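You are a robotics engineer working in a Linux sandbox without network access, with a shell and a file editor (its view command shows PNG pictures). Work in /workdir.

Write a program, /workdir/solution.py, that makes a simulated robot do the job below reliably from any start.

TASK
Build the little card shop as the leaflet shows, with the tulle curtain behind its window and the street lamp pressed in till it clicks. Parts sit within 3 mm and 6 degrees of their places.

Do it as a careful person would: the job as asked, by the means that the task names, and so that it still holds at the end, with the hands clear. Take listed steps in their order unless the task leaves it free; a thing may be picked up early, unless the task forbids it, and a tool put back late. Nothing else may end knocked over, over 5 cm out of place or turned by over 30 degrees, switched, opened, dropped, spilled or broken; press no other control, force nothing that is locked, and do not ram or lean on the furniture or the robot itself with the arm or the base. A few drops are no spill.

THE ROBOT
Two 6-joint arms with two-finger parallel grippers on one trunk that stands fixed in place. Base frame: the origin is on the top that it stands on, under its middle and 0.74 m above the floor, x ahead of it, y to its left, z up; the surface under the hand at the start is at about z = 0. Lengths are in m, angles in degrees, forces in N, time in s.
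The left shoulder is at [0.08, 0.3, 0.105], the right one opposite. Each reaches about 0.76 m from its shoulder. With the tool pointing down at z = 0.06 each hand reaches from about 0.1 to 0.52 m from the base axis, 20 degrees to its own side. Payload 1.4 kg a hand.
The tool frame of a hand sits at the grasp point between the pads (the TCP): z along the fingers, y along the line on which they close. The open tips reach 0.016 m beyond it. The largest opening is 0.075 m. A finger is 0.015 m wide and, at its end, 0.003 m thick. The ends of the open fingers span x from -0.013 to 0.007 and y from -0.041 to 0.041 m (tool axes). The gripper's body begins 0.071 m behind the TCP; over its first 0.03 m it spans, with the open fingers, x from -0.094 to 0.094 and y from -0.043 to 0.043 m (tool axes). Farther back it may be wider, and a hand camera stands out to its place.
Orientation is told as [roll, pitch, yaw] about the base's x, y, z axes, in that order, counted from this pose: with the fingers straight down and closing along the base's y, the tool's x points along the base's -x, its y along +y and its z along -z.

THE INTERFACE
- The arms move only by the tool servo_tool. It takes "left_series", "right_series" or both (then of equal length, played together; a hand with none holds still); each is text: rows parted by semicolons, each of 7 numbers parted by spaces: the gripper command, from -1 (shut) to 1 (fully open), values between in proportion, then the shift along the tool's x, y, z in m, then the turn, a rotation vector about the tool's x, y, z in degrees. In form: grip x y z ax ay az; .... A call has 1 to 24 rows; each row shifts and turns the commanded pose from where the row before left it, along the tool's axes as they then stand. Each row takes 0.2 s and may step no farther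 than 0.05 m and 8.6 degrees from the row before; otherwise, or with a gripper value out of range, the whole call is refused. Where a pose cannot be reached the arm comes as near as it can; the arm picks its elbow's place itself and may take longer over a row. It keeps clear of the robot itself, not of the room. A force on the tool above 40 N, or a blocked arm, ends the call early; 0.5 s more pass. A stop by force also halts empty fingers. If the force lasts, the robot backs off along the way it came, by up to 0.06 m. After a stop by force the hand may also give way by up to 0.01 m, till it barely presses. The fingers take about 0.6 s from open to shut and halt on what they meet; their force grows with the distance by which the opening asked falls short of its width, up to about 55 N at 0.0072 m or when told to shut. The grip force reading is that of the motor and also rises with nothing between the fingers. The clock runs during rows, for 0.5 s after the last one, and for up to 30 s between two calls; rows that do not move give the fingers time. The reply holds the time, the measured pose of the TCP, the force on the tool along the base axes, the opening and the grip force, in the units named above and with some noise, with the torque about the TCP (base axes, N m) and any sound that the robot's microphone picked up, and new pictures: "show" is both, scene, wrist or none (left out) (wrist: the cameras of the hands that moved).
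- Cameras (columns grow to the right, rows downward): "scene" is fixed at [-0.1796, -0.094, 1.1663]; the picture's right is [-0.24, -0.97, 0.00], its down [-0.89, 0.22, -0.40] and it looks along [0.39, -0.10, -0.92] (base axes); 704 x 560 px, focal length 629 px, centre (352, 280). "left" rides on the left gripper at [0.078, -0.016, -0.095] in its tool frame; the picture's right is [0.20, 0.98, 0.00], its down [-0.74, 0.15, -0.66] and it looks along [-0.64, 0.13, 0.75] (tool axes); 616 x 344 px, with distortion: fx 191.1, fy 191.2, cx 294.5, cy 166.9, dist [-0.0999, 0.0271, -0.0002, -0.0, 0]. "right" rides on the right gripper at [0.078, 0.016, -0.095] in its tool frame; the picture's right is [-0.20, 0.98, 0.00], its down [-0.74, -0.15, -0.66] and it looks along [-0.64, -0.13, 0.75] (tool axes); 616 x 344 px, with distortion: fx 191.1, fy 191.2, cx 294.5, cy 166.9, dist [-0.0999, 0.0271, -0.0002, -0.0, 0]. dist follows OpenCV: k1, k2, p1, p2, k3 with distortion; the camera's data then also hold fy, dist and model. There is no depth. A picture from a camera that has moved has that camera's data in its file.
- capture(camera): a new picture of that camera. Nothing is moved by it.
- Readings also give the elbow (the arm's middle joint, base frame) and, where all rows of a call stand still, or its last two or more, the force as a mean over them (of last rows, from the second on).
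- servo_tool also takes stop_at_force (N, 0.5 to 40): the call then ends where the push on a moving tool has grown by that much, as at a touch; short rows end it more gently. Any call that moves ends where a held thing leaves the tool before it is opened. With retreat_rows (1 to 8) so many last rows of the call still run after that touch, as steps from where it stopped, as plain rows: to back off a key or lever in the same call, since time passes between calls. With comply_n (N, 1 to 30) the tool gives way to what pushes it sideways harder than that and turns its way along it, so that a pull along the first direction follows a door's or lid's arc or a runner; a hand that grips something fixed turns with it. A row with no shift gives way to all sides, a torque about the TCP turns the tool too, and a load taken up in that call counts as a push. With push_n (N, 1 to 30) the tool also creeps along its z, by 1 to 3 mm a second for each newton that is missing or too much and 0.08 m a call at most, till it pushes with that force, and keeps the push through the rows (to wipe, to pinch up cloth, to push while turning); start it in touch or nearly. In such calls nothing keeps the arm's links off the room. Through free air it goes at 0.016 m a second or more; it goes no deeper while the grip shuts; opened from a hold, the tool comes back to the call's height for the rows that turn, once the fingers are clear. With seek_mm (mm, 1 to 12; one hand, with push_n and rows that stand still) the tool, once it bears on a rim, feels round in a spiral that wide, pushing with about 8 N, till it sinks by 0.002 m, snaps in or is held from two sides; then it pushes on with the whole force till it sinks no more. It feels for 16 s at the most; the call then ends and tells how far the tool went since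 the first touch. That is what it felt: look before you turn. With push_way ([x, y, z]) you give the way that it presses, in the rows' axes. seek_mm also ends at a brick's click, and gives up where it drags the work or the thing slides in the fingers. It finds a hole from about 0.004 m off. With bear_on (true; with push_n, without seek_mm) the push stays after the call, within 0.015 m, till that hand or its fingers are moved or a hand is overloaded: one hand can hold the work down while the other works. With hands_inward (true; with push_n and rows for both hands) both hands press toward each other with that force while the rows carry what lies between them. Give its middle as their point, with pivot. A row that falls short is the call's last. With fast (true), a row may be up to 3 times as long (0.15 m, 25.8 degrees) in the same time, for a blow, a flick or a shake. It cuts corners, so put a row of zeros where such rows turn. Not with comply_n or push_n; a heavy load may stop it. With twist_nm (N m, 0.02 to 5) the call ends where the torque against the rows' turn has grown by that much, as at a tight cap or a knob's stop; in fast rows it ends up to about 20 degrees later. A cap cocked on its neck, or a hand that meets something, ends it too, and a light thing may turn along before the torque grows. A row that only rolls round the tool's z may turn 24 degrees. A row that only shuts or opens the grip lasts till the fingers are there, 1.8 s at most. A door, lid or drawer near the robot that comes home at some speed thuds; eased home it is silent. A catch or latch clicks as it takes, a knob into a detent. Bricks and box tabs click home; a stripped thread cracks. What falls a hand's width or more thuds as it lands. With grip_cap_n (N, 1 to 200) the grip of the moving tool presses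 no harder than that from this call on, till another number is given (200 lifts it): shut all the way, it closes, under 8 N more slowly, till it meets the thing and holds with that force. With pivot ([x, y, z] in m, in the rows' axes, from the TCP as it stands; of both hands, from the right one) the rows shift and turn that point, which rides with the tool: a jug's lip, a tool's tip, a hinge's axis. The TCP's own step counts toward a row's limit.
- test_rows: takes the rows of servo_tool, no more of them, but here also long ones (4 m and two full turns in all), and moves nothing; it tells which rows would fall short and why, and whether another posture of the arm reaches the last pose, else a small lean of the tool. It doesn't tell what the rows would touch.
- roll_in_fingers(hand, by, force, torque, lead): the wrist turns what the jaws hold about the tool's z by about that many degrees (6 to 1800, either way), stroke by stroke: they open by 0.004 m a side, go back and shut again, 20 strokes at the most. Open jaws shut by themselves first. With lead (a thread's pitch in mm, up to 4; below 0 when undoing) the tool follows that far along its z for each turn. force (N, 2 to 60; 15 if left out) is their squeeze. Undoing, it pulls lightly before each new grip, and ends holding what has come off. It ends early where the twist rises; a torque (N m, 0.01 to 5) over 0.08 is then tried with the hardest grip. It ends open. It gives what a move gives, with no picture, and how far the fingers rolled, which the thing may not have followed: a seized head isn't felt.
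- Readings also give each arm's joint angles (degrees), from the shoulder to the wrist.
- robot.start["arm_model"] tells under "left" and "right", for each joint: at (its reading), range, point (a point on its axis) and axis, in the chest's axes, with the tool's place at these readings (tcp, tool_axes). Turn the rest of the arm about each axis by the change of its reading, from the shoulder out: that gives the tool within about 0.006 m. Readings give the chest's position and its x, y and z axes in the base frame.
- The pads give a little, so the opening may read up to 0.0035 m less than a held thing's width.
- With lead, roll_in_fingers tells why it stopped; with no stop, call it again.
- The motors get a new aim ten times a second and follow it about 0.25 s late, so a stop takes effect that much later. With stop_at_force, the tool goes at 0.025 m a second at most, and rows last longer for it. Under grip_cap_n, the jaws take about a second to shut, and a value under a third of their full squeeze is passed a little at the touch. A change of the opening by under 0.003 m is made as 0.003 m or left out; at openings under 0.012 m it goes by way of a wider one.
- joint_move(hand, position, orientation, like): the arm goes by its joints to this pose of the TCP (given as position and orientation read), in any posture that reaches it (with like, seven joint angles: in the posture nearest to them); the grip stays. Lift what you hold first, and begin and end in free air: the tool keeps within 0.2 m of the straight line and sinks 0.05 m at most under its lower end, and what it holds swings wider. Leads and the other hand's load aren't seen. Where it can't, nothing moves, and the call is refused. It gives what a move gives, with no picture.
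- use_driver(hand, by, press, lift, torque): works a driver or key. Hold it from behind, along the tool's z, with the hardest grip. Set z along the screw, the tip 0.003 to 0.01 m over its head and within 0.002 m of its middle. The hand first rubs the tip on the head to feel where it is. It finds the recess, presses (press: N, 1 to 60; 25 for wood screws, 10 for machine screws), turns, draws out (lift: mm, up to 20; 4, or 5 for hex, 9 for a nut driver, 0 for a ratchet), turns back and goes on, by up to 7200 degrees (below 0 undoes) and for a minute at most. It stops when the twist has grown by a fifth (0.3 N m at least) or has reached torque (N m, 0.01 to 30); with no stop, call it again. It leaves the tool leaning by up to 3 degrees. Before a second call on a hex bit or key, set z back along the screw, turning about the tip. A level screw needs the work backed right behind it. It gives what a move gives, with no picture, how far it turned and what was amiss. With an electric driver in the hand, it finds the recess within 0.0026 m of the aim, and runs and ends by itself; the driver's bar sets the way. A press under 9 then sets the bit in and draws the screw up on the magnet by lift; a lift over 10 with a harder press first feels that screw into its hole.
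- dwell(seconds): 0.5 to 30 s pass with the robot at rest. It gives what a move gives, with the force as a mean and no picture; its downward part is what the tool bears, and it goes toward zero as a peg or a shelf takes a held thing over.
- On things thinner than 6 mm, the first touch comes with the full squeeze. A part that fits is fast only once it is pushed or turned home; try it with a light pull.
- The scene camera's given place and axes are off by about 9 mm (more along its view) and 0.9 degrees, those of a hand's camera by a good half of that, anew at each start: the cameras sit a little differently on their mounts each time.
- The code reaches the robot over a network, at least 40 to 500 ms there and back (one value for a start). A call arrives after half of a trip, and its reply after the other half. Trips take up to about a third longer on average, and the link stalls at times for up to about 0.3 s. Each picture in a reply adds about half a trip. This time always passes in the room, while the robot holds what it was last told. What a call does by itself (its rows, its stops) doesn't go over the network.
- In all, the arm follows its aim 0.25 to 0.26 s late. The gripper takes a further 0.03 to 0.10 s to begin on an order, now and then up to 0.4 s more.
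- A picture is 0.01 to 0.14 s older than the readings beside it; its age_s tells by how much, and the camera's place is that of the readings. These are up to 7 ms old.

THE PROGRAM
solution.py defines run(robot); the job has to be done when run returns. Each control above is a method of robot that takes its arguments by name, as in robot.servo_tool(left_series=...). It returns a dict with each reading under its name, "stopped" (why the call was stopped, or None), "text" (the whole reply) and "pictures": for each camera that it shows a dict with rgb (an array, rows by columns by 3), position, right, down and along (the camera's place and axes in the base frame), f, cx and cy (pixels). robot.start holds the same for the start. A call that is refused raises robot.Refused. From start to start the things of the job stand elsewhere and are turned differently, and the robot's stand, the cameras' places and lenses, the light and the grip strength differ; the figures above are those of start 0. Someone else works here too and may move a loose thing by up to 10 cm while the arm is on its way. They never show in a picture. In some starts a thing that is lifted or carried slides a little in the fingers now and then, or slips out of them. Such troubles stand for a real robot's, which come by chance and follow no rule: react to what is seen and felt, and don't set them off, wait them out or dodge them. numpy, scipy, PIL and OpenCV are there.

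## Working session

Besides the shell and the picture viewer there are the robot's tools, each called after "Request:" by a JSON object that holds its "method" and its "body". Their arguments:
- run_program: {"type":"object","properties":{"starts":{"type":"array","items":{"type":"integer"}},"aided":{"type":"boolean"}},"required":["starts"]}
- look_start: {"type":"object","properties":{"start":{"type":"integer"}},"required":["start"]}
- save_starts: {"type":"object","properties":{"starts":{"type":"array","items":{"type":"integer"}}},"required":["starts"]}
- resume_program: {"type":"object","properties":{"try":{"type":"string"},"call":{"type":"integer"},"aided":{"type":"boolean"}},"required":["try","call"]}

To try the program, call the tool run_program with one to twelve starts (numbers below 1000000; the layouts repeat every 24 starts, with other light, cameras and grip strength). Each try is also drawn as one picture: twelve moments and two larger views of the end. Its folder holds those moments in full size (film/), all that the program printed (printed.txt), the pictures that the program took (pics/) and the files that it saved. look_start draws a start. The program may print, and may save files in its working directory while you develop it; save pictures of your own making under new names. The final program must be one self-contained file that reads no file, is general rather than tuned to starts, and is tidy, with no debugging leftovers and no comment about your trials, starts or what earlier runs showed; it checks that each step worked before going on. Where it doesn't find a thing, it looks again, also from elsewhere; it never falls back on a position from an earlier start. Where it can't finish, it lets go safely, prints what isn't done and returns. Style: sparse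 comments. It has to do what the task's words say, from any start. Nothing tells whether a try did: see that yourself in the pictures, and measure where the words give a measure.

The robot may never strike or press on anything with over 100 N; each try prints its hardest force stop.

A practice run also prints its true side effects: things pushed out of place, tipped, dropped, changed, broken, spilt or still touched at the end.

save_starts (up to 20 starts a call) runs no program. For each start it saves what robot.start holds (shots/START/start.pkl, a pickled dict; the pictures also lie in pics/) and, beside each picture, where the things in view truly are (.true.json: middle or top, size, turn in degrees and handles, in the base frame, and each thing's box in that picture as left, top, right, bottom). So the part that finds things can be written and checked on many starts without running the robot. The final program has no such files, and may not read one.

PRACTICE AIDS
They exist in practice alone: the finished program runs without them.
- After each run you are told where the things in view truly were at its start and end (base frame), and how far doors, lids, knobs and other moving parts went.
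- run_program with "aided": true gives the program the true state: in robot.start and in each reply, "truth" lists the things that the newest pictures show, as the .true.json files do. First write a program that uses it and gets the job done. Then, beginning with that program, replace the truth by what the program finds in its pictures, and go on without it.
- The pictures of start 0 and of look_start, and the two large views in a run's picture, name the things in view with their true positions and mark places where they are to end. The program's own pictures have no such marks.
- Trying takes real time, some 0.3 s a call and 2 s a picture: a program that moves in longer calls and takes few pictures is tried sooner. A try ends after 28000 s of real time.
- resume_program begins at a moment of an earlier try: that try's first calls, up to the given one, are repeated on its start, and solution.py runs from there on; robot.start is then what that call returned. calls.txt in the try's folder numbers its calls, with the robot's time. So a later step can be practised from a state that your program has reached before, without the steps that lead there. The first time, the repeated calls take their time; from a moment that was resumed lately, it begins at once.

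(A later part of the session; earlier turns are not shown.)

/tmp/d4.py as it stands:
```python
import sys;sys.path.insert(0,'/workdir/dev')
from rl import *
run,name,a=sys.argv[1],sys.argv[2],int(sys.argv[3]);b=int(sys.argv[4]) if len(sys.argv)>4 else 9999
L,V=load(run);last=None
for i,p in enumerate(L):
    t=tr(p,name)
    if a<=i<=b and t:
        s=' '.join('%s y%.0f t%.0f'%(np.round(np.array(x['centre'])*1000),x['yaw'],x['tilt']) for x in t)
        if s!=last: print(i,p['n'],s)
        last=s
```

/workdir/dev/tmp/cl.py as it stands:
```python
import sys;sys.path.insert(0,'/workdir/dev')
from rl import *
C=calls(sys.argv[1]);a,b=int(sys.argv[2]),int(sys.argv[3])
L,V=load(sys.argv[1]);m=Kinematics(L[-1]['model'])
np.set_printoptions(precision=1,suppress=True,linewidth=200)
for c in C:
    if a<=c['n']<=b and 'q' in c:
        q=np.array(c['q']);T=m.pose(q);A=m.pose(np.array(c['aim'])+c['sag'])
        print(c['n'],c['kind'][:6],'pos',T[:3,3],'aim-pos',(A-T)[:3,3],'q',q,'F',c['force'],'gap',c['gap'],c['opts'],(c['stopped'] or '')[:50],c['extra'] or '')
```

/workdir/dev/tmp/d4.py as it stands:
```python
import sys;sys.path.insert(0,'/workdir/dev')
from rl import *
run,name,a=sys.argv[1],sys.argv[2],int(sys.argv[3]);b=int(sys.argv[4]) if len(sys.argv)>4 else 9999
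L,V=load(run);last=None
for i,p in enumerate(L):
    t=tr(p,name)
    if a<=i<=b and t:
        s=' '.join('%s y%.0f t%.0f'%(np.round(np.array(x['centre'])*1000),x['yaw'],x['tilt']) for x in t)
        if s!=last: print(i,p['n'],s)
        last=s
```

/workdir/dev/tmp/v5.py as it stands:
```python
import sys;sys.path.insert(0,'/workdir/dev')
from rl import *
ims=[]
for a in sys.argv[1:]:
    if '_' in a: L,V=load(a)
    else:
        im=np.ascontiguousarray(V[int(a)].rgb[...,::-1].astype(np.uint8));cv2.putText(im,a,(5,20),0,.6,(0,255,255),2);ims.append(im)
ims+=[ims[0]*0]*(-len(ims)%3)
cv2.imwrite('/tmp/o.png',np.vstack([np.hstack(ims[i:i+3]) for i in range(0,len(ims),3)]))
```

Request:
{"method": "run_program", "body": {"starts": [84,85,86,87,88,89,90,91,92,93,94,95], "aided": true}}

```text
start 84: the program ran to its end; ended at 1628 s after 827 calls; force stops 0; side effects: none; picture: runs/064_start84/film.png
truly, at the start (base frame, m): shop plinth middle [0.334, -0.369, 0.051], turned 99.0 degrees; striped rear wall middle [0.357, -0.094, 0.048], turned -79.0 degrees; short side wall middle [0.2, -0.166, 0.048], turned -79.0 degrees; short side wall middle [0.24, -0.076, 0.048], turned -79.0 degrees; shop front wall middle [0.302, -0.105, 0.048], turned -79.0 degrees; tulle curtain middle [0.145, -0.177, 0.045], turned -79.0 degrees; arched gate middle [0.126, -0.089, 0.04], turned -79.0 degrees; little dress form middle [0.355, -0.542, 0.035], turned -26.0 degrees; little shop counter middle [0.16, -0.627, 0.017], turned 163.0 degrees; little rose pot middle [0.434, -0.155, 0.016], turned -84.0 degrees; little rose pot middle [0.166, -0.528, 0.016], turned -15.0 degrees; lattice roof middle [0.404, -0.667, 0.023], turned 83.0 degrees; roof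 sign middle [0.182, -0.083, 0.024], turned -79.0 degrees; brick chimney middle [0.463, -0.427, 0.017], turned -75.0 degrees; little street lamp middle [0.242, -0.62, 0.038], turned 92.0 degrees; blue house page middle [0.37, 0.345, 0.005], turned -92.0 degrees
truly, at the end (base frame, m): shop plinth middle [0.334, -0.368, 0.051], turned 99.0 degrees; striped rear wall middle [0.273, -0.378, 0.058], turned 99.0 degrees; short side wall middle [0.326, -0.442, 0.058], turned -171.0 degrees; shop front wall middle [0.355, -0.364, 0.058], turned 99.0 degrees; tulle curtain middle [0.338, -0.341, 0.047], turned -80.0 degrees; arched gate middle [0.378, -0.399, 0.042], turned -82.0 degrees; little rose pot middle [0.384, -0.314, 0.024], turned 179.0 degrees; little rose pot middle [0.39, -0.353, 0.024], turned -7.0 degrees; lattice roof middle [0.314, -0.371, 0.118], turned 98.0 degrees; roof sign middle [0.316, -0.386, 0.149], turned -82.0 degrees; brick chimney middle [0.309, -0.337, 0.148], turned 8.0 degrees; little street lamp middle [0.406, -0.438, 0.046], turned 67.0 degrees; blue house page middle [0.37, 0.345, 0.005], turned -92.0 degrees; brass thumb nut middle [0.27, 0.18, 0.006], turned 90.0 degrees; shop-front cover middle [0.218, 0.3, 0.006], turned -88.0 degrees; card shop leaflet middle [0.591, -0.32, 0.133], turned -90.0 degrees

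start 85: the program ran to its end; ended at 1489 s after 827 calls; force stops 0; side effects: none; picture: runs/064_start85/film.png
truly, at the start (base frame, m): shop plinth middle [0.293, -0.381, 0.051], turned 180.0 degrees; striped rear wall middle [0.36, -0.118, 0.048], turned -86.0 degrees; short side wall middle [0.195, -0.168, 0.048], turned -86.0 degrees; short side wall middle [0.245, -0.085, 0.048], turned -86.0 degrees; shop front wall middle [0.304, -0.121, 0.048], turned -86.0 degrees; tulle curtain middle [0.139, -0.171, 0.045], turned -86.0 degrees; arched gate middle [0.132, -0.082, 0.04], turned -86.0 degrees; little dress form middle [0.202, -0.498, 0.035], turned 89.0 degrees; little shop counter middle [0.158, -0.549, 0.017], turned -147.0 degrees; little rose pot middle [0.439, -0.253, 0.016], turned -157.0 degrees; little rose pot middle [0.104, -0.547, 0.016], turned -58.0 degrees; lattice roof middle [0.356, -0.628, 0.023], turned 92.0 degrees; roof sign middle [0.188, -0.083, 0.024], turned -86.0 degrees; brick chimney middle [0.099, -0.483, 0.017], turned 58.0 degrees; little street lamp middle [0.221, -0.658, 0.038], turned 72.0 degrees; blue house page middle [0.37, 0.295, 0.005], turned -92.0 degrees
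truly, at the end (base frame, m): shop plinth middle [0.293, -0.381, 0.051], turned 179.0 degrees; short side wall middle [0.221, -0.4, 0.058], turned 90.0 degrees; shop front wall middle [0.293, -0.359, 0.058], turned 180.0 degrees; tulle curtain middle [0.267, -0.373, 0.047], turned 179.0 degrees; arched gate middle [0.332, -0.343, 0.042], turned -179.0 degrees; little rose pot middle [0.288, -0.324, 0.024], turned -173.0 degrees; little rose pot middle [0.248, -0.323, 0.024], turned 179.0 degrees; lattice roof middle [0.293, -0.401, 0.118], turned -180.0 degrees; roof sign middle [0.309, -0.401, 0.149], turned -179.0 degrees; brick chimney middle [0.258, -0.402, 0.148], turned 90.0 degrees; little street lamp middle [0.374, -0.322, 0.046], turned 119.0 degrees; blue house page middle [0.37, 0.295, 0.005], turned -92.0 degrees; shop-front cover middle [0.218, 0.25, 0.006], turned -88.0 degrees; scrapbook leaflet middle [0.579, 0.43, 0.133], turned -90.0 degrees; brass thumb nut middle [0.27, 0.13, 0.006], turned 90.0 degrees; back cover middle [0.23, 0.43, 0.035], turned -90.0 degrees

start 86: the program ran to its end; ended at 1592 s after 874 calls; force stops 0; side effects: none; picture: runs/064_start86/film.png
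truly, at the start (base frame, m): shop plinth middle [0.3, -0.352, 0.051], turned 84.0 degrees; striped rear wall middle [0.428, -0.115, 0.048], turned -101.0 degrees; short side wall middle [0.256, -0.121, 0.048], turned -101.0 degrees; short side wall middle [0.327, -0.054, 0.048], turned -101.0 degrees; shop front wall middle [0.374, -0.104, 0.048], turned -101.0 degrees; tulle curtain middle [0.201, -0.11, 0.045], turned -101.0 degrees; arched gate middle [0.217, -0.021, 0.04], turned -101.0 degrees; little dress form middle [0.457, -0.283, 0.035], turned -130.0 degrees; little shop counter middle [0.149, -0.429, 0.017], turned 40.0 degrees; little rose pot middle [0.446, -0.353, 0.016], turned -65.0 degrees; little rose pot middle [0.22, -0.555, 0.016], turned -166.0 degrees; lattice roof middle [0.401, -0.57, 0.023], turned -101.0 degrees; roof sign middle [0.271, -0.037, 0.024], turned -101.0 degrees; little street lamp middle [0.18, -0.514, 0.038], turned 90.0 degrees; blue house page middle [0.37, 0.345, 0.005], turned -92.0 degrees; card shop leaflet middle [0.601, -0.279, 0.133], turned -89.0 degrees
truly, at the end (base frame, m): shop plinth middle [0.3, -0.351, 0.051], turned 85.0 degrees; striped rear wall middle [0.238, -0.345, 0.058], turned 85.0 degrees; short side wall middle [0.272, -0.421, 0.058], turned 175.0 degrees; shop front wall middle [0.322, -0.352, 0.058], turned 85.0 degrees; tulle curtain middle [0.31, -0.325, 0.047], turned -96.0 degrees; arched gate middle [0.335, -0.392, 0.042], turned -94.0 degrees; little dress form middle [0.288, -0.324, 0.043], turned -120.0 degrees; little rose pot middle [0.358, -0.35, 0.024], turned 20.0 degrees; little rose pot middle [0.361, -0.31, 0.024], turned -156.0 degrees; lattice roof middle [0.28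, -0.349, 0.118], turned 83.0 degrees; roof sign middle [0.278, -0.365, 0.149], turned 83.0 degrees; brick chimney middle [0.284, -0.314, 0.148], turned -6.0 degrees; little street lamp middle [0.352, -0.436, 0.046], turned -172.0 degrees; blue house page middle [0.37, 0.345, 0.005], turned -92.0 degrees; brass thumb nut middle [0.27, 0.18, 0.006], turned 90.0 degrees; shop-front cover middle [0.218, 0.3, 0.006], turned -88.0 degrees

start 87: the program ran to its end; ended at 1369 s after 786 calls; force stops 0; side effects: none; picture: runs/064_start87/film.png
truly, at the start (base frame, m): shop plinth middle [0.282, -0.385, 0.051], turned 8.0 degrees; striped rear wall middle [0.407, -0.185, 0.048], turned -89.0 degrees; short side wall middle [0.24, -0.226, 0.048], turned -89.0 degrees; short side wall middle [0.295, -0.146, 0.048], turned -89.0 degrees; shop front wall middle [0.351, -0.185, 0.048], turned -89.0 degrees; tulle curtain middle [0.184, -0.227, 0.045], turned -89.0 degrees; little dress form middle [0.043, -0.624, 0.035], turned 74.0 degrees; little shop counter middle [0.377, -0.722, 0.017], turned 162.0 degrees; little rose pot middle [0.07, -0.48, 0.016], turned -83.0 degrees; little rose pot middle [0.303, -0.56, 0.016], turned -71.0 degrees; lattice roof middle [0.405, -0.597, 0.023], turned -83.0 degrees; roof sign middle [0.238, -0.141, 0.024], turned -89.0 degrees; brick chimney middle [0.005, -0.734, 0.017], turned -146.0 degrees; little street lamp middle [0.27, -0.686, 0.038], turned 112.0 degrees; blue house page middle [0.37, 0.245, 0.005], turned -92.0 degrees; slotted panel stand middle [0.294, -0.186, 0.009], turned -89.0 degrees
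truly, at the end (base frame, m): shop plinth middle [0.282, -0.385, 0.051], turned 8.0 degrees; short side wall middle [0.35, -0.355, 0.058], turned 98.0 degrees; short side wall middle [0.208, -0.376, 0.058], turned 98.0 degrees; shop front wall middle [0.285, -0.407, 0.058], turned 8.0 degrees; tulle curtain middle [0.31, -0.389, 0.047], turned -173.0 degrees; arched gate middle [0.25, -0.429, 0.042], turned -171.0 degrees; little dress form middle [0.305, -0.368, 0.043], turned 67.0 degrees; little rose pot middle [0.296, -0.441, 0.024], turned -107.0 degrees; little rose pot middle [0.335, -0.436, 0.024], turned 175.0 degrees; lattice roof middle [0.28, -0.365, 0.118], turned 9.0 degrees; roof sign middle [0.264, -0.368, 0.149], turned -170.0 degrees; brick chimney middle [0.314, -0.359, 0.148], turned -81.0 degrees; little street lamp middle [0.211, -0.456, 0.046], turned -4.0 degrees; blue house page middle [0.37, 0.245, 0.005], turned -92.0 degrees; scrapbook leaflet middle [0.579, 0.38, 0.133], turned -90.0 degrees; back cover middle [0.23, 0.38, 0.035], turned -90.0 degrees

start 88: the program ran to its end; ended at 2177 s after 1285 calls; force stops 0; side effects: none; picture: runs/064_start88/film.png
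truly, at the start (base frame, m): shop plinth middle [0.332, -0.299, 0.051], turned -14.0 degrees; striped rear wall middle [0.422, -0.092, 0.048], turned -95.0 degrees; short side wall middle [0.251, -0.117, 0.048], turned -95.0 degrees; short side wall middle [0.314, -0.043, 0.048], turned -95.0 degrees; shop front wall middle [0.366, -0.087, 0.048], turned -95.0 degrees; tulle curtain middle [0.195, -0.113, 0.045], turned -95.0 degrees; arched gate middle [0.202, -0.023, 0.04], turned -95.0 degrees; little dress form middle [0.101, -0.535, 0.035], turned 69.0 degrees; little shop counter middle [0.161, -0.373, 0.017], turned -172.0 degrees; little rose pot middle [0.217, -0.511, 0.016], turned 149.0 degrees; little rose pot middle [0.039, -0.577, 0.016], turned 21.0 degrees; lattice roof middle [0.394, -0.521, 0.023], turned -85.0 degrees; roof sign middle [0.257, -0.033, 0.024], turned -95.0 degrees; brick chimney middle [0.037, -0.47, 0.017], turned 79.0 degrees; little street lamp middle [0.372, -0.637, 0.038], turned 81.0 degrees; blue house page middle [0.37, 0.345, 0.005], turned -92.0 degrees
truly, at the end (base frame, m): shop plinth middle [0.331, -0.298, 0.051], turned -15.0 degrees; striped rear wall middle [0.347, -0.238, 0.058], turned 165.0 degrees; short side wall middle [0.407, -0.297, 0.058], turned -105.0 degrees; short side wall middle [0.266, -0.261, 0.058], turned -105.0 degrees; shop front wall middle [0.183, -0.064, 0.017], turned 85.0 degrees; tulle curtain middle [0.353, -0.319, 0.046], turned 165.0 degrees; arched gate middle [0.284, -0.326, 0.042], turned 167.0 degrees; little dress form middle [0.36, -0.292, 0.043], turned -50.0 degrees; little shop counter middle [0.307, -0.257, 0.025], turned 165.0 degrees; little rose pot middle [0.217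, -0.511, 0.016], turned 149.0 degrees; little rose pot middle [0.039, -0.577, 0.016], turned 21.0 degrees; lattice roof middle [0.394, -0.521, 0.023], turned -85.0 degrees; roof sign middle [0.257, -0.033, 0.024], turned -95.0 degrees; brick chimney middle [0.037, -0.47, 0.017], turned 79.0 degrees; little street lamp middle [0.372, -0.637, 0.038], turned 81.0 degrees; blue house page middle [0.37, 0.345, 0.005], turned -92.0 degrees

start 89: the program ran to its end; ended at 1239 s after 730 calls; force stops 0; side effects: none; picture: runs/064_start89/film.png
truly, at the start (base frame, m): shop plinth middle [0.279, -0.433, 0.051], turned -88.0 degrees; striped rear wall middle [0.432, -0.193, 0.048], turned -90.0 degrees; short side wall middle [0.264, -0.232, 0.048], turned -90.0 degrees; short side wall middle [0.321, -0.153, 0.048], turned -90.0 degrees; shop front wall middle [0.377, -0.193, 0.048], turned -90.0 degrees; tulle curtain middle [0.208, -0.232, 0.045], turned -90.0 degrees; little dress form middle [0.115, -0.422, 0.035], turned -75.0 degrees; little shop counter middle [0.177, -0.658, 0.017], turned 44.0 degrees; little rose pot middle [0.438, -0.411, 0.016], turned -67.0 degrees; little rose pot middle [0.249, -0.582, 0.016], turned -36.0 degrees; lattice roof middle [0.401, -0.667, 0.023], turned -101.0 degrees; roof sign middle [0.263, -0.147, 0.024], turned -90.0 degrees; brick chimney middle [0.167, -0.595, 0.017], turned -125.0 degrees; little street lamp middle [0.238, -0.68, 0.038], turned 68.0 degrees; blue house page middle [0.37, 0.245, 0.005], turned -92.0 degrees; slotted panel stand middle [0.319, -0.193, 0.009], turned -90.0 degrees
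truly, at the end (base frame, m): shop plinth middle [0.278, -0.433, 0.051], turned -88.0 degrees; short side wall middle [0.301, -0.505, 0.058], turned -178.0 degrees; short side wall middle [0.295, -0.36, 0.058], turned -178.0 degrees; shop front wall middle [0.256, -0.434, 0.058], turned -87.0 degrees; tulle curtain middle [0.271, -0.46, 0.047], turned 93.0 degrees; arched gate middle [0.238, -0.397, 0.042], turned 91.0 degrees; little dress form middle [0.293, -0.458, 0.043], turned 75.0 degrees; little rose pot middle [0.222, -0.481, 0.024], turned 55.0 degrees; little rose pot middle [0.221, -0.441, 0.024], turned -33.0 degrees; lattice roof middle [0.298, -0.433, 0.118], turned -86.0 degrees; roof sign middle [0.297, -0.416, 0.149], turned -86.0 degrees; brick chimney middle [0.3, -0.467, 0.148], turned -86.0 degrees; little street lamp middle [0.215, -0.356, 0.046], turned -15.0 degrees; blue house page middle [0.37, 0.245, 0.005], turned -92.0 degrees; scrapbook leaflet middle [0.579, 0.38, 0.133], turned -90.0 degrees; back cover middle [0.23, 0.38, 0.035], turned -90.0 degrees

start 90: the program ran to its end; ended at 2487 s after 1399 calls; force stops 0; side effects: none; picture: runs/064_start90/film.png
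truly, at the start (base frame, m): shop plinth middle [0.285, -0.32, 0.051], turned -90.0 degrees; striped rear wall middle [0.407, -0.09, 0.048], turned -90.0 degrees; short side wall middle [0.239, -0.129, 0.048], turned -90.0 degrees; short side wall middle [0.296, -0.049, 0.048], turned -90.0 degrees; shop front wall middle [0.351, -0.089, 0.048], turned -90.0 degrees; tulle curtain middle [0.183, -0.129, 0.045], turned -90.0 degrees; arched gate middle [0.182, -0.039, 0.04], turned -90.0 degrees; little dress form middle [0.415, -0.226, 0.035], turned -60.0 degrees; little shop counter middle [0.134, -0.439, 0.017], turned 119.0 degrees; little rose pot middle [0.102, -0.519, 0.016], turned 14.0 degrees; little rose pot middle [0.394, -0.332, 0.016], turned 5.0 degrees; lattice roof middle [0.371, -0.538, 0.023], turned -103.0 degrees; roof sign middle [0.238, -0.044, 0.024], turned -90.0 degrees; brick chimney middle [0.2, -0.638, 0.017], turned -88.0 degrees; little street lamp middle [0.204, -0.559, 0.038], turned 82.0 degrees; blue house page middle [0.37, 0.345, 0.005], turned -92.0 degrees
truly, at the end (base frame, m): shop plinth middle [0.284, -0.32, 0.051], turned -93.0 degrees; striped rear wall middle [0.347, -0.324, 0.058], turned -93.0 degrees; short side wall middle [0.301, -0.393, 0.058], turned 177.0 degrees; short side wall middle [0.308, -0.249, 0.058], turned 177.0 degrees; shop front wall middle [0.263, -0.319, 0.058], turned -93.0 degrees; tulle curtain middle [0.275, -0.345, 0.047], turned 88.0 degrees; arched gate middle [0.247, -0.28, 0.042], turned 86.0 degrees; little rose pot middle [0.226, -0.323, 0.024], turned 40.0 degrees; little rose pot middle [0.224, -0.363, 0.024], turned -164.0 degrees; lattice roof middle [0.304, -0.32, 0.118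], turned -92.0 degrees; roof sign middle [0.305, -0.304, 0.149], turned -92.0 degrees; brick chimney middle [0.304, -0.356, 0.148], turned -2.0 degrees; little street lamp middle [0.229, -0.237, 0.046], turned -29.0 degrees; blue house page middle [0.37, 0.345, 0.005], turned -92.0 degrees; brass thumb nut middle [0.27, 0.18, 0.006], turned 90.0 degrees; shop-front cover middle [0.218, 0.3, 0.006], turned -88.0 degrees

start 91: the simulator could not run this start; take another

start 92: the program ran to its end; ended at 1250 s after 711 calls; force stops 0; side effects: none; picture: runs/064_start92/film.png
truly, at the start (base frame, m): shop plinth middle [0.258, -0.311, 0.051], turned 70.0 degrees; striped rear wall middle [0.435, -0.075, 0.048], turned -90.0 degrees; short side wall middle [0.267, -0.115, 0.048], turned -90.0 degrees; short side wall middle [0.323, -0.035, 0.048], turned -90.0 degrees; shop front wall middle [0.379, -0.075, 0.048], turned -90.0 degrees; tulle curtain middle [0.211, -0.115, 0.045], turned -90.0 degrees; arched gate middle [0.21, -0.025, 0.04], turned -90.0 degrees; little dress form middle [0.205, -0.467, 0.035], turned 144.0 degrees; little shop counter middle [0.143, -0.487, 0.017], turned -103.0 degrees; little rose pot middle [0.428, -0.275, 0.016], turned 162.0 degrees; little rose pot middle [0.265, -0.654, 0.016], turned -98.0 degrees; lattice roof middle [0.386, -0.553, 0.023], turned -101.0 degrees; roof sign middle [0.266, -0.03, 0.024], turned -90.0 degrees; brick chimney middle [0.11, -0.573, 0.017], turned 64.0 degrees; little street lamp middle [0.245, -0.536, 0.038], turned 80.0 degrees; blue house page middle [0.37, 0.345, 0.005], turned -92.0 degrees
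truly, at the end (base frame, m): shop plinth middle [0.258, -0.31, 0.051], turned 71.0 degrees; striped rear wall middle [0.2, -0.289, 0.058], turned -109.0 degrees; shop front wall middle [0.279, -0.317, 0.058], turned 70.0 degrees; tulle curtain middle [0.274, -0.288, 0.047], turned -110.0 degrees; arched gate middle [0.282, -0.359, 0.042], turned -108.0 degrees; little rose pot middle [0.328, -0.285, 0.024], turned -113.0 degrees; little rose pot middle [0.314, -0.323, 0.024], turned -132.0 degrees; lattice roof middle [0.239, -0.303, 0.118], turned 70.0 degrees; roof sign middle [0.234, -0.318, 0.149], turned -111.0 degrees; brick chimney middle [0.251, -0.27, 0.148], turned 160.0 degrees; little street lamp middle [0.288, -0.405, 0.046], turned 76.0 degrees; blue house page middle [0.37, 0.345, 0.005], turned -92.0 degrees; brass thumb nut middle [0.27, 0.18, 0.006], turned 90.0 degrees; shop-front cover middle [0.218, 0.3, 0.006], turned -88.0 degrees; wooden spacer bead middle [0.218, 0.19, 0.005], turned 90.0 degrees; brass thumb nut middle [0.27, 0.124, 0.006], turned 90.0 degrees

start 93: the program ran to its end; ended at 1852 s after 875 calls; force stops 0; side effects: none; picture: runs/064_start93/film.png
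truly, at the start (base frame, m): shop plinth middle [0.324, -0.297, 0.051], turned -29.0 degrees; striped rear wall middle [0.435, -0.075, 0.048], turned -90.0 degrees; short side wall middle [0.267, -0.115, 0.048], turned -90.0 degrees; short side wall middle [0.323, -0.035, 0.048], turned -90.0 degrees; shop front wall middle [0.379, -0.075, 0.048], turned -90.0 degrees; tulle curtain middle [0.211, -0.115, 0.045], turned -90.0 degrees; arched gate middle [0.21, -0.025, 0.04], turned -90.0 degrees; little dress form middle [0.13, -0.427, 0.035], turned 17.0 degrees; little shop counter middle [0.19, -0.549, 0.017], turned 100.0 degrees; little rose pot middle [0.138, -0.532, 0.016], turned -159.0 degrees; little rose pot middle [0.188, -0.624, 0.016], turned 58.0 degrees; lattice roof middle [0.391, -0.582, 0.023], turned -106.0 degrees; roof sign middle [0.266, -0.03, 0.024], turned -90.0 degrees; brick chimney middle [0.243, -0.496, 0.017], turned 43.0 degrees; little street lamp middle [0.181, -0.496, 0.038], turned 113.0 degrees; blue house page middle [0.37, 0.345, 0.005], turned -92.0 degrees
truly, at the end (base frame, m): shop plinth middle [0.324, -0.296, 0.051], turned -31.0 degrees; striped rear wall middle [0.355, -0.243, 0.058], turned 149.0 degrees; shop front wall middle [0.312, -0.315, 0.058], turned -31.0 degrees; tulle curtain middle [0.342, -0.317, 0.047], turned 149.0 degrees; arched gate middle [0.271, -0.31, 0.042], turned 150.0 degrees; little rose pot middle [0.334, -0.37, 0.024], turned -115.0 degrees; little rose pot middle [0.299, -0.349, 0.024], turned -62.0 degrees; lattice roof middle [0.334, -0.279, 0.118], turned -32.0 degrees; roof sign middle [0.32, -0.27, 0.149], turned 148.0 degrees; brick chimney middle [0.363, -0.297, 0.148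], turned 58.0 degrees; little street lamp middle [0.224, -0.307, 0.046], turned 79.0 degrees; blue house page middle [0.37, 0.345, 0.005], turned -92.0 degrees; brass thumb nut middle [0.27, 0.18, 0.006], turned 90.0 degrees; shop-front cover middle [0.218, 0.3, 0.006], turned -88.0 degrees; wooden spacer bead middle [0.218, 0.19, 0.005], turned 90.0 degrees; brass thumb nut middle [0.27, 0.124, 0.006], turned 90.0 degrees

start 94: the program ran to its end; ended at 1822 s after 1041 calls; force stops 0; side effects: none; picture: runs/064_start94/film.png
truly, at the start (base frame, m): shop plinth middle [0.349, -0.503, 0.051], turned -67.0 degrees; striped rear wall middle [0.443, -0.27, 0.048], turned -91.0 degrees; short side wall middle [0.274, -0.308, 0.048], turned -91.0 degrees; short side wall middle [0.331, -0.229, 0.048], turned -91.0 degrees; shop front wall middle [0.387, -0.269, 0.048], turned -91.0 degrees; tulle curtain middle [0.218, -0.307, 0.045], turned -91.0 degrees; arched gate middle [0.218, -0.217, 0.04], turned -91.0 degrees; little dress form middle [0.173, -0.736, 0.035], turned 47.0 degrees; little shop counter middle [0.014, -0.796, 0.017], turned 36.0 degrees; little rose pot middle [0.107, -0.539, 0.016], turned 146.0 degrees; little rose pot middle [0.316, -0.863, 0.016], turned -178.0 degrees; lattice roof middle [0.361, -0.741, 0.023], turned -92.0 degrees; roof sign middle [0.274, -0.223, 0.024], turned -91.0 degrees; brick chimney middle [0.244, -0.685, 0.017], turned 101.0 degrees; little street lamp middle [0.146, -0.829, 0.038], turned 77.0 degrees; slotted panel stand middle [0.329, -0.269, 0.009], turned -91.0 degrees
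truly, at the end (base frame, m): shop plinth middle [0.349, -0.503, 0.051], turned -66.0 degrees; short side wall middle [0.396, -0.561, 0.058], turned 24.0 degrees; short side wall middle [0.339, -0.429, 0.058], turned -156.0 degrees; shop front wall middle [0.329, -0.512, 0.058], turned -66.0 degrees; tulle curtain middle [0.352, -0.529, 0.047], turned 114.0 degrees; arched gate middle [0.298, -0.483, 0.042], turned 112.0 degrees; little dress form middle [0.372, -0.521, 0.043], turned -62.0 degrees; little shop counter middle [0.367, -0.457, 0.025], turned 114.0 degrees; little rose pot middle [0.298, -0.531, 0.024], turned 170.0 degrees; little rose pot middle [0.315, -0.568, 0.024], turned -136.0 degrees; lattice roof middle [0.368, -0.495, 0.118], turned -65.0 degrees; roof sign middle [0.361, -0.481, 0.149], turned 115.0 degrees; brick chimney middle [0.382, -0.527, 0.148], turned 115.0 degrees; little street lamp middle [0.262, -0.453, 0.046], turned 130.0 degrees; pink house page middle [0.37, 0.415, 0.005], turned -88.0 degrees; scrapbook leaflet middle [0.579, 0.28, 0.133], turned -90.0 degrees

start 95: the simulator could not run this start; take another
```

```bash
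cd /workdir; python dev/sum.py 64
```

```text
start84 counter x4 | BAD curtain [1, 7, 0] t11 | The curtain redo | slid rear wall[-0.25 5. -1.25] | T:roof: the roof is not where it was. | The sign redo | The shop is built. | t 1626.4 MB 354 cpu 156
start85 BAD curtain [0, 7, 0] t11 | The curtain redo | BAD curtain [0, 7, 0] t11 | The curtain redo | BAD curtain [0, -2, 0] t4 | The curtain redo | slid front wall[ 0.25 1.75 -2.25] | The shop is built. | t 1487.4 MB 360 cpu 152
start86 BAD curtain [0, 7, 0] t11 | The curtain redo | BAD curtain [0, 6, 0] t11 | The curtain redo | The shop is built. | t 1590.0 MB 344 cpu 188
start87 The sign redo | The shop is built. | t 1368.0 MB 354 cpu 145
start88 BAD curtain [-1, 2, 0] t4 | The curtain redo | BAD curtain [-1, -6, 0] t11 | The curtain redo | BAD curtain [0, -3, 0] t4 | front wall x8 | T:front wall: stopped in row 9 (right hand): the force on the tool changed by as much as w | BAD curtain [-1, -7, 0] t11 | The curtain redo | T:front wall: stopped in row 9 (right hand): the force on the tool changed by as much as w | T:front wall: stopped in row 18 (right hand): the held thing left the tool; the commanded  | T:front wall: the front wall is nowhere to be seen. | Stopping: the front wall could not be set in. | Not done: front wall, left pot, right pot, lamp, roof, chimney, sign. | t 2176.1 MB 855 cpu 205
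start89 BAD curtain [0, 6, 0] t11 | The curtain redo | The shop is built. | t 1238.4 MB 351 cpu 148
start90 T:counter: the counter is not where it was. | curtain x18 | T:curtain: it would not go in. | curtain x17 | slid curtain[-1.5 -4. -9. ] | T:curtain: it would not go in. | slid curtain[2. 1.5 6.5] | BAD curtain [-1, 6, 0] t11 | The curtain redo | BAD curtain [0, 2, 0] t4 | The curtain redo | BAD curtain [0, 7, 0] t11 | The curtain redo | BAD curtain [0, -7, 0] t11 | The curtain redo | right wall x6 | The shop is built. | t 2485.2 MB 376 cpu 175
start91 
start92 slid left wall[-0.5 4.25 -0.25] | front wall x6 | slid front wall[ 0.25 -1.5 1.75] | The shop is built. | t 1248.3 MB 341 cpu 147
start93 front wall x10 | The shop is built. | t 1849.3 MB 359 cpu 153
start94 BAD curtain [0, -6, 0] t11 | The curtain redo | right wall x4 | T:right pot: the right pot is not where it was. | right pot x12 | slid right pot[ 1. 12.5 -5. ] | BAD right pot [1, -7, -2] t105 | The shop is built. | t 1820.8 MB 363 cpu 179
start95 
```

```bash
cd /workdir && ls runs/064_start91 runs/064_start95 2>&1 | head; free -m; nproc; grep -n -A200 "^== front wall" runs/064_start88/dev.txt | grep -v "  load\|locate rack" | cut -c1-150 | head -90
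```

```text
runs/064_start91:
dev.txt
pics
printed.txt
solution.py

runs/064_start95:
dev.txt
pics
printed.txt
               total        used        free      shared  buff/cache   available
Mem:            3984         383        2747          13        1097        3601
Swap:              0           0           0
2
133:== front wall cost 8.5 tilt 5 [-32.   0.  76.] to [30. 56. 18.] pic 139 call 552
136-   take [-1.71 -0.36 -1.65  0.3   0.03 -0.06] [-0.97  0.   -1.67  0.    0.05  0.  ]
137-   gap 2.3 force 50 call 568
141-   lower 2 [ 1.38 -0.92  0.22 -0.21 -0.05 -0.02] F [1.2, -0.2, 0.0]
142-   lower -3 [ 2.08 -0.8  -0.38 -0.21 -0.05  0.08] F [0.6, -0.5, 4.0]
143-   press 6 [ 0.25 -0.84 -1.39 -0.4   0.35  0.15] F [-1.7, -0.3, 6.7]
145- examine front wall 0.53 [ 2.9 -2.2 -0.1 -6.3  0.2 -0.3]  pic 153 7
146:== front wall cost 1.9 tilt -10 [-32.   0.  76.] to [  0. -22. 101.] pic 153 call 609
149-   take [-1.47  0.05  0.08  0.12 -0.28 -0.11] [-0.02  0.    0.09  0.   -0.28  0.  ]
150-   gap 2.3 force 50 call 621
151-   plinth [ 334.34 -299.71   -0.23  -14.62] 0.76
152-   plinth [ 335.46 -298.83   -0.19  -14.46] 0.76
153-   plinth [ 335.32 -298.73   -0.24  -14.36] 0.8
154-   lower 75 [ 0.25  0.02 82.7   0.18 -1.35  0.15] F [-0.7, 1.3, 4.0]
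155-   lower 99 [-0.04 -0.17 97.23 -0.1   0.06  0.1 ] F [-1.0, 0.4, -1.9]
156-   lower 75 [-0.16 -0.07 82.46 -0.02 -1.15  0.11] F [0.7, -0.2, 4.7]
157-   lower 99 [-2.19  0.2  97.26 -0.1   0.45  0.2 ] F [-1.6, 0.1, -1.9]
158-   lower 75 [ 0.74  4.71 82.57  0.2  -1.14  0.05] F [-0.3, -0.3, 6.2]
159-   lower 89 [-0.08  4.04 88.35 -0.08  0.36 -0.1 ] F [-2.0, 1.1, -1.3]
160-   plinth [ 335.33 -298.87   -0.19  -14.41] 0.78
161-   lower 75 [ 0.9  -0.2  82.35  0.09 -1.05  0.08] F [0.2, -0.1, 4.9]
162-   lower 89 [ 0.63 -0.29 88.27 -0.09 -0.05  0.05] F [-2.0, -1.0, -2.0]
163-   lower 75 [ 3.12 -0.03 82.54  0.28 -1.15  0.11] F [-0.5, -0.7, 3.6]
164-   lower 89 [ 2.58  0.52 88.51 -0.1   0.06  0.15] F [-1.5, -0.3, -2.2]
165-   lower 75 [ 0.02  0.02 75.13  0.01  0.05  0.07] F [2.4, -0.1, 2.3]
166-   !! call 687 stopped in row 9 (right hand): the force on the tool changed by as much as was asked; the commanded pose now lies on the row's line
167-Trouble with the front wall: stopped in row 9 (right hand): the force on the tool changed by as much as was asked; the commanded pose now lies on 
168- recover 687 161
169-   lower 91 [ 1.11  1.71 89.17  0.01  0.25  0.17] F [-2.0, 1.0, -1.1]
173-   lower 2 [ 4.03 -2.31 12.95 -0.87 -0.65  0.28] F [-1.3, -0.8, 6.4]
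174-   lower 27 [ 4.86 -2.62 27.15 -0.18 -0.16  0.29] F [-1.1, -0.7, -1.6]
175-   lower 2 [ 1.58 -0.31  2.36 -0.07  0.13  0.1 ] F [2.5, 0.5, 1.9]
176-   lower -3 [ 2.11 -0.41  2.13 -0.17  0.03  0.08] F [2.2, 0.2, 4.6]
177-   press 6 [ 1.6   0.31  1.19 -0.07  0.23  0.09] F [1.4, -1.0, 6.7]
179- examine front wall 0.46 [ 3.2  2.5 -0.5  6.5  0.2 -0. ]  pic 171 7
180-   plinth [ 335.38 -298.66   -0.26  -14.4 ] [ 58.   128.27  34.39  44.     7.77]
181- examine curtain 0.65 [  1.   -1.7   0.3 -11.7   0.    0.3] TRUE [ -0.54  -7.3   -0.   180.  ] tilt 11 pic 177 6
182-The curtain does not stand right; it is taken again.
183- examine gate 0.67 [ 0.4  0.6  0.  -0.2  0.   0.2] TRUE [  -0.59   -0.51   -0.   -179.  ] tilt 0 pic 179 2
184-== curtain cost 3.2 tilt -15 [18.  0. 77.] to [26. -8. 16.] pic 179 call 767
185-   plinth [ 335.86 -298.12   -0.04  -14.2 ] 0.72
186-   plinth [ 336.06 -298.08   -0.11  -14.21] 0.74
187-   plinth [ 336.07 -298.35   -0.19  -14.24] 0.71
188-   straddle [ 0.57  0.58 -0.49  0.01  0.53 -0.18] -0.5
189-   take [-2.01 -0.28  0.45  0.52 -0.53  0.15] [-0.55  0.    0.47  0.   -0.53  0.  ]
190-   press 6 [ 0.5  -0.17 -0.39  0.05 -0.2   0.07] F [-1.1, -0.4, 8.2]
191-   wedge [-0.1   0.26  0.12  0.47  0.06 -2.15] F [-0.1, -0.8, -0.4]
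192-   plinth [ 335.34 -299.15    0.28  -14.71] [ 40.   109.31  39.91  32.     8.2 ]
193- examine curtain 0.61 [ 0.8 -0.5 -1.1 -2.7 -0.1 -0.3] TRUE [  0.36  -1.5   -0.   180.  ] tilt 3 pic 190 7
194- examine curtain 0.60 [ 1.1  2.2 -0.9 -0.7 -0.1 -0.2] TRUE [  0.36  -1.5   -0.   180.  ] tilt 3 pic 192 2
195- examine gate 0.56 [ 1.1 -0.3  0.3 -0.9  0.3  0.8] TRUE [  -0.15   -0.21   -0.   -178.  ] tilt 0 pic 195 3
196:== front wall cost 2.5 tilt -25 [-32.   0.  76.] to [  0. -22. 101.] pic 195 call 820
199-   take [-0.03  0.1   0.92 -0.03  0.07 -0.18] [0.32 0.   0.92 0.   0.04 0.  ]
200-   gap 2.3 force 50 call 832
201-   plinth [ 334.79 -299.49   -0.11  -14.88] 0.78
202-   plinth [ 335.22 -298.93   -0.1   -14.87] 0.73
203-   plinth [ 335.21 -298.17   -0.09  -14.65] 0.72
204-   lower 75 [-1.05 -0.65 74.57 -0.11  0.33  0.01] F [1.6, 1.0, 1.7]
205-   !! call 847 stopped in row 9 (right hand): the force on the tool changed by as much as was asked; the commanded pose now lies on the row's line
206-Trouble with the front wall: stopped in row 9 (right hand): the force on the tool changed by as much as was asked; the commanded pose now lies on 
207- recover 847 202
208-   lower 91 [ 0.16  0.56 85.   -0.29  1.24  0.13] F [-1.2, -0.3, -1.1]
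209-   !! call 853 stopped in row 18 (right hand): the held thing left the tool; the commanded pose is now the measured one ['heard: thud', 'stopped i
210-Trouble with the front wall: stopped in row 18 (right hand): the held thing left the tool; the commanded pose is now the measured one.
211- recover 853 202
213- examine front wall 0.24 [-6.6  3.6 -0.9 10.9 -0.1 -0.2]  pic 209 7
214-   search front wall 0.00 0.00 tilt 0
215-   search front wall 0.00 0.00 tilt 0
216-   search front wall 0.00 0.00 tilt 0
217-   search front wall 0.00 0.00 tilt 0
218-Trouble with the front wall: the front wall is nowhere to be seen.
219- recover 930 237
220-   search front wall 0.00 0.00 tilt 0
221-   search front wall 0.00 0.00 tilt 0
222-   search front wall 0.00 0.00 tilt 0
223-   search front wall 0.00 0.00 tilt 0
224-Trouble with the front wall: the front wall is nowhere to be seen.
225- recover 988 265
226-   search front wall 0.00 0.00 tilt 0
227-   search front wall 0.00 0.00 tilt 0
228-   search front wall 0.00 0.00 tilt 0
229-   search front wall 0.00 0.00 tilt 0
230-Trouble with the front wall: the front wall is nowhere to be seen.
231- recover 1046 293
232-   search front wall 0.00 0.00 tilt 0
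233-   search front wall 0.00 0.00 tilt 0
234-   search front wall 0.00 0.00 tilt 0
235-   search front wall 0.00 0.00 tilt 0
236-Trouble with the front wall: the front wall is nowhere to be seen.
237- recover 1106 321
```

```bash
cd /workdir && tail -5 runs/064_start91/dev.txt runs/064_start95/dev.txt runs/064_start9[15]/printed.txt | cut -c1-200; grep -n "examine curtain\|examine gate" runs/064_start88/dev.txt | cut -c1-150; python dev/tmp/cl.py 64_88 686 690 | cut -c1-140;  python dev/tmp/cl.py 64_88 846 853 | cut -c1-140; python dev/tmp/d4.py 64_88 curtain 85 205 | tail -12; python dev/tmp/v5.py 64_88 156 158 160 199 200 201
```

```text
59: examine curtain 0.61 [ 0.6 -1.9 -0.5  3.6  0.   0.3] TRUE [ -0.78   1.92   0.   180.  ] tilt 4 pic 75 7
70: examine curtain 0.46 [  0.7  -2.    0.2 -12.1  -0.1  -0.2] TRUE [ -0.79  -6.33  -0.   180.  ] tilt 11 pic 86 7
80: examine curtain 0.63 [ 0.6  0.6  0.2 -2.5  0.5 -0.8] TRUE [  0.19  -1.96  -0.   179.  ] tilt 3 pic 93 3
129: examine gate 0.57 [ 0.8 -0.1 -0.6  0.4  0.5  0.6] TRUE [   0.38   -0.27    0.   -179.  ] tilt 0 pic 131 7
131: examine curtain 0.52 [-0.2  2.5  0.  -2.7  0.1 -0.3] TRUE [  0.43  -2.93  -0.   179.  ] tilt 4 pic 137 6
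132: examine gate 0.61 [-0.1  0.2 -0.6 -0.2 -0.1  0.9] TRUE [   0.38   -0.27   -0.   -179.  ] tilt 0 pic 139 2
181: examine curtain 0.65 [  1.   -1.7   0.3 -11.7   0.    0.3] TRUE [ -0.54  -7.3   -0.   180.  ] tilt 11 pic 177 6
183: examine gate 0.67 [ 0.4  0.6  0.  -0.2  0.   0.2] TRUE [  -0.59   -0.51   -0.   -179.  ] tilt 0 pic 179 2
193: examine curtain 0.61 [ 0.8 -0.5 -1.1 -2.7 -0.1 -0.3] TRUE [  0.36  -1.5   -0.   180.  ] tilt 3 pic 190 7
194: examine curtain 0.60 [ 1.1  2.2 -0.9 -0.7 -0.1 -0.2] TRUE [  0.36  -1.5   -0.   180.  ] tilt 3 pic 192 2
195: examine gate 0.56 [ 1.1 -0.3  0.3 -0.9  0.3  0.8] TRUE [  -0.15   -0.21   -0.   -178.  ] tilt 0 pic 195 3
686 servo_ pos [ 298.9 -312.3  167. ] aim-pos [-1.1  0.2 -0.7] q [-3.7 -4.7 98.6 78.4 91.9 11.3] F [2.4, -0.1, 2.3] gap 0.0023 {}  
688 servo_ pos [ 294.3 -311.4  160.6] aim-pos [-0.2 -0.6  0. ] q [ -3.6  -8.7 103.6  74.3  91.8  11.4] F [-2.0, -1.2, -0.2] gap 0.0023 {}  
689 servo_ pos [ 300.6 -311.   181.2] aim-pos [-1.5 -0.5  1.7] q [-3.4 -3.5 94.2 81.8 91.9 11.5] F [-2.0, 1.0, -1.1] gap 0.0023 {}  
690 servo_ pos [ 303.1 -310.7  196.6] aim-pos [-1.7 -0.4  1.9] q [-3.3 -2.1 89.2 85.3 91.9 11.6] F [-1.9, -0.5, -2.4] gap 0.0023 {}  
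846 servo_ pos [ 297.8 -311.7  167.6] aim-pos [-0.5 -0.2 -0.4] q [ -1.1 -18.4 110.8  65.2  95.8  13.1] F [1.6, 1.0, 1.7] gap 0.0023 {}  
848 servo_ pos [ 293.4 -311.2  159.4] aim-pos [-0.4 -0.6 -0.2] q [ -0.9 -23.3 116.7  60.3  96.   13.1] F [-2.7, -0.9, 2.5] gap 0.0023 {}  
849 servo_ pos [ 300.5 -310.9  178.6] aim-pos [-1.7 -0.6  5.5] q [ -1.  -16.4 106.7  68.2  95.8  13.1] F [-1.2, -0.3, -1.1] gap 0.0023 {}  
850 servo_ pos [ 302.9 -310.4  196.5] aim-pos [-1.5 -0.6  4.7] q [ -0.8 -13.8 100.3  73.1  95.8  13.3] F [-1.7, 0.7, -1.9] gap 0.0023 {}  
852 servo_ pos [ 301.9 -310.2  203.9] aim-pos [ 1.3 -0.  -0.8] q [ -0.8 -13.8  98.7  74.4  95.8  13.3] F [-0.5, 0.0, -0.4] gap 0.0023 {}  
85 345 [ 353. -319.   46.] y166 t11
89 361 [ 355. -313.   47.] y166 t0
90 370 [ 354. -314.   47.] y165 t3
100 412 [ 354. -315.   47.] y165 t3
108 446 [ 354. -315.   47.] y165 t4
160 661 [ 354. -315.   47.] y166 t5
161 694 [ 353. -319.   46.] y166 t11
182 786 [ 355. -312.   47.] y166 t0
183 795 [ 354. -314.   47.] y165 t3
202 857 [ 353. -319.   46.] y165 t11tail: option used in invalid context -- 5
```

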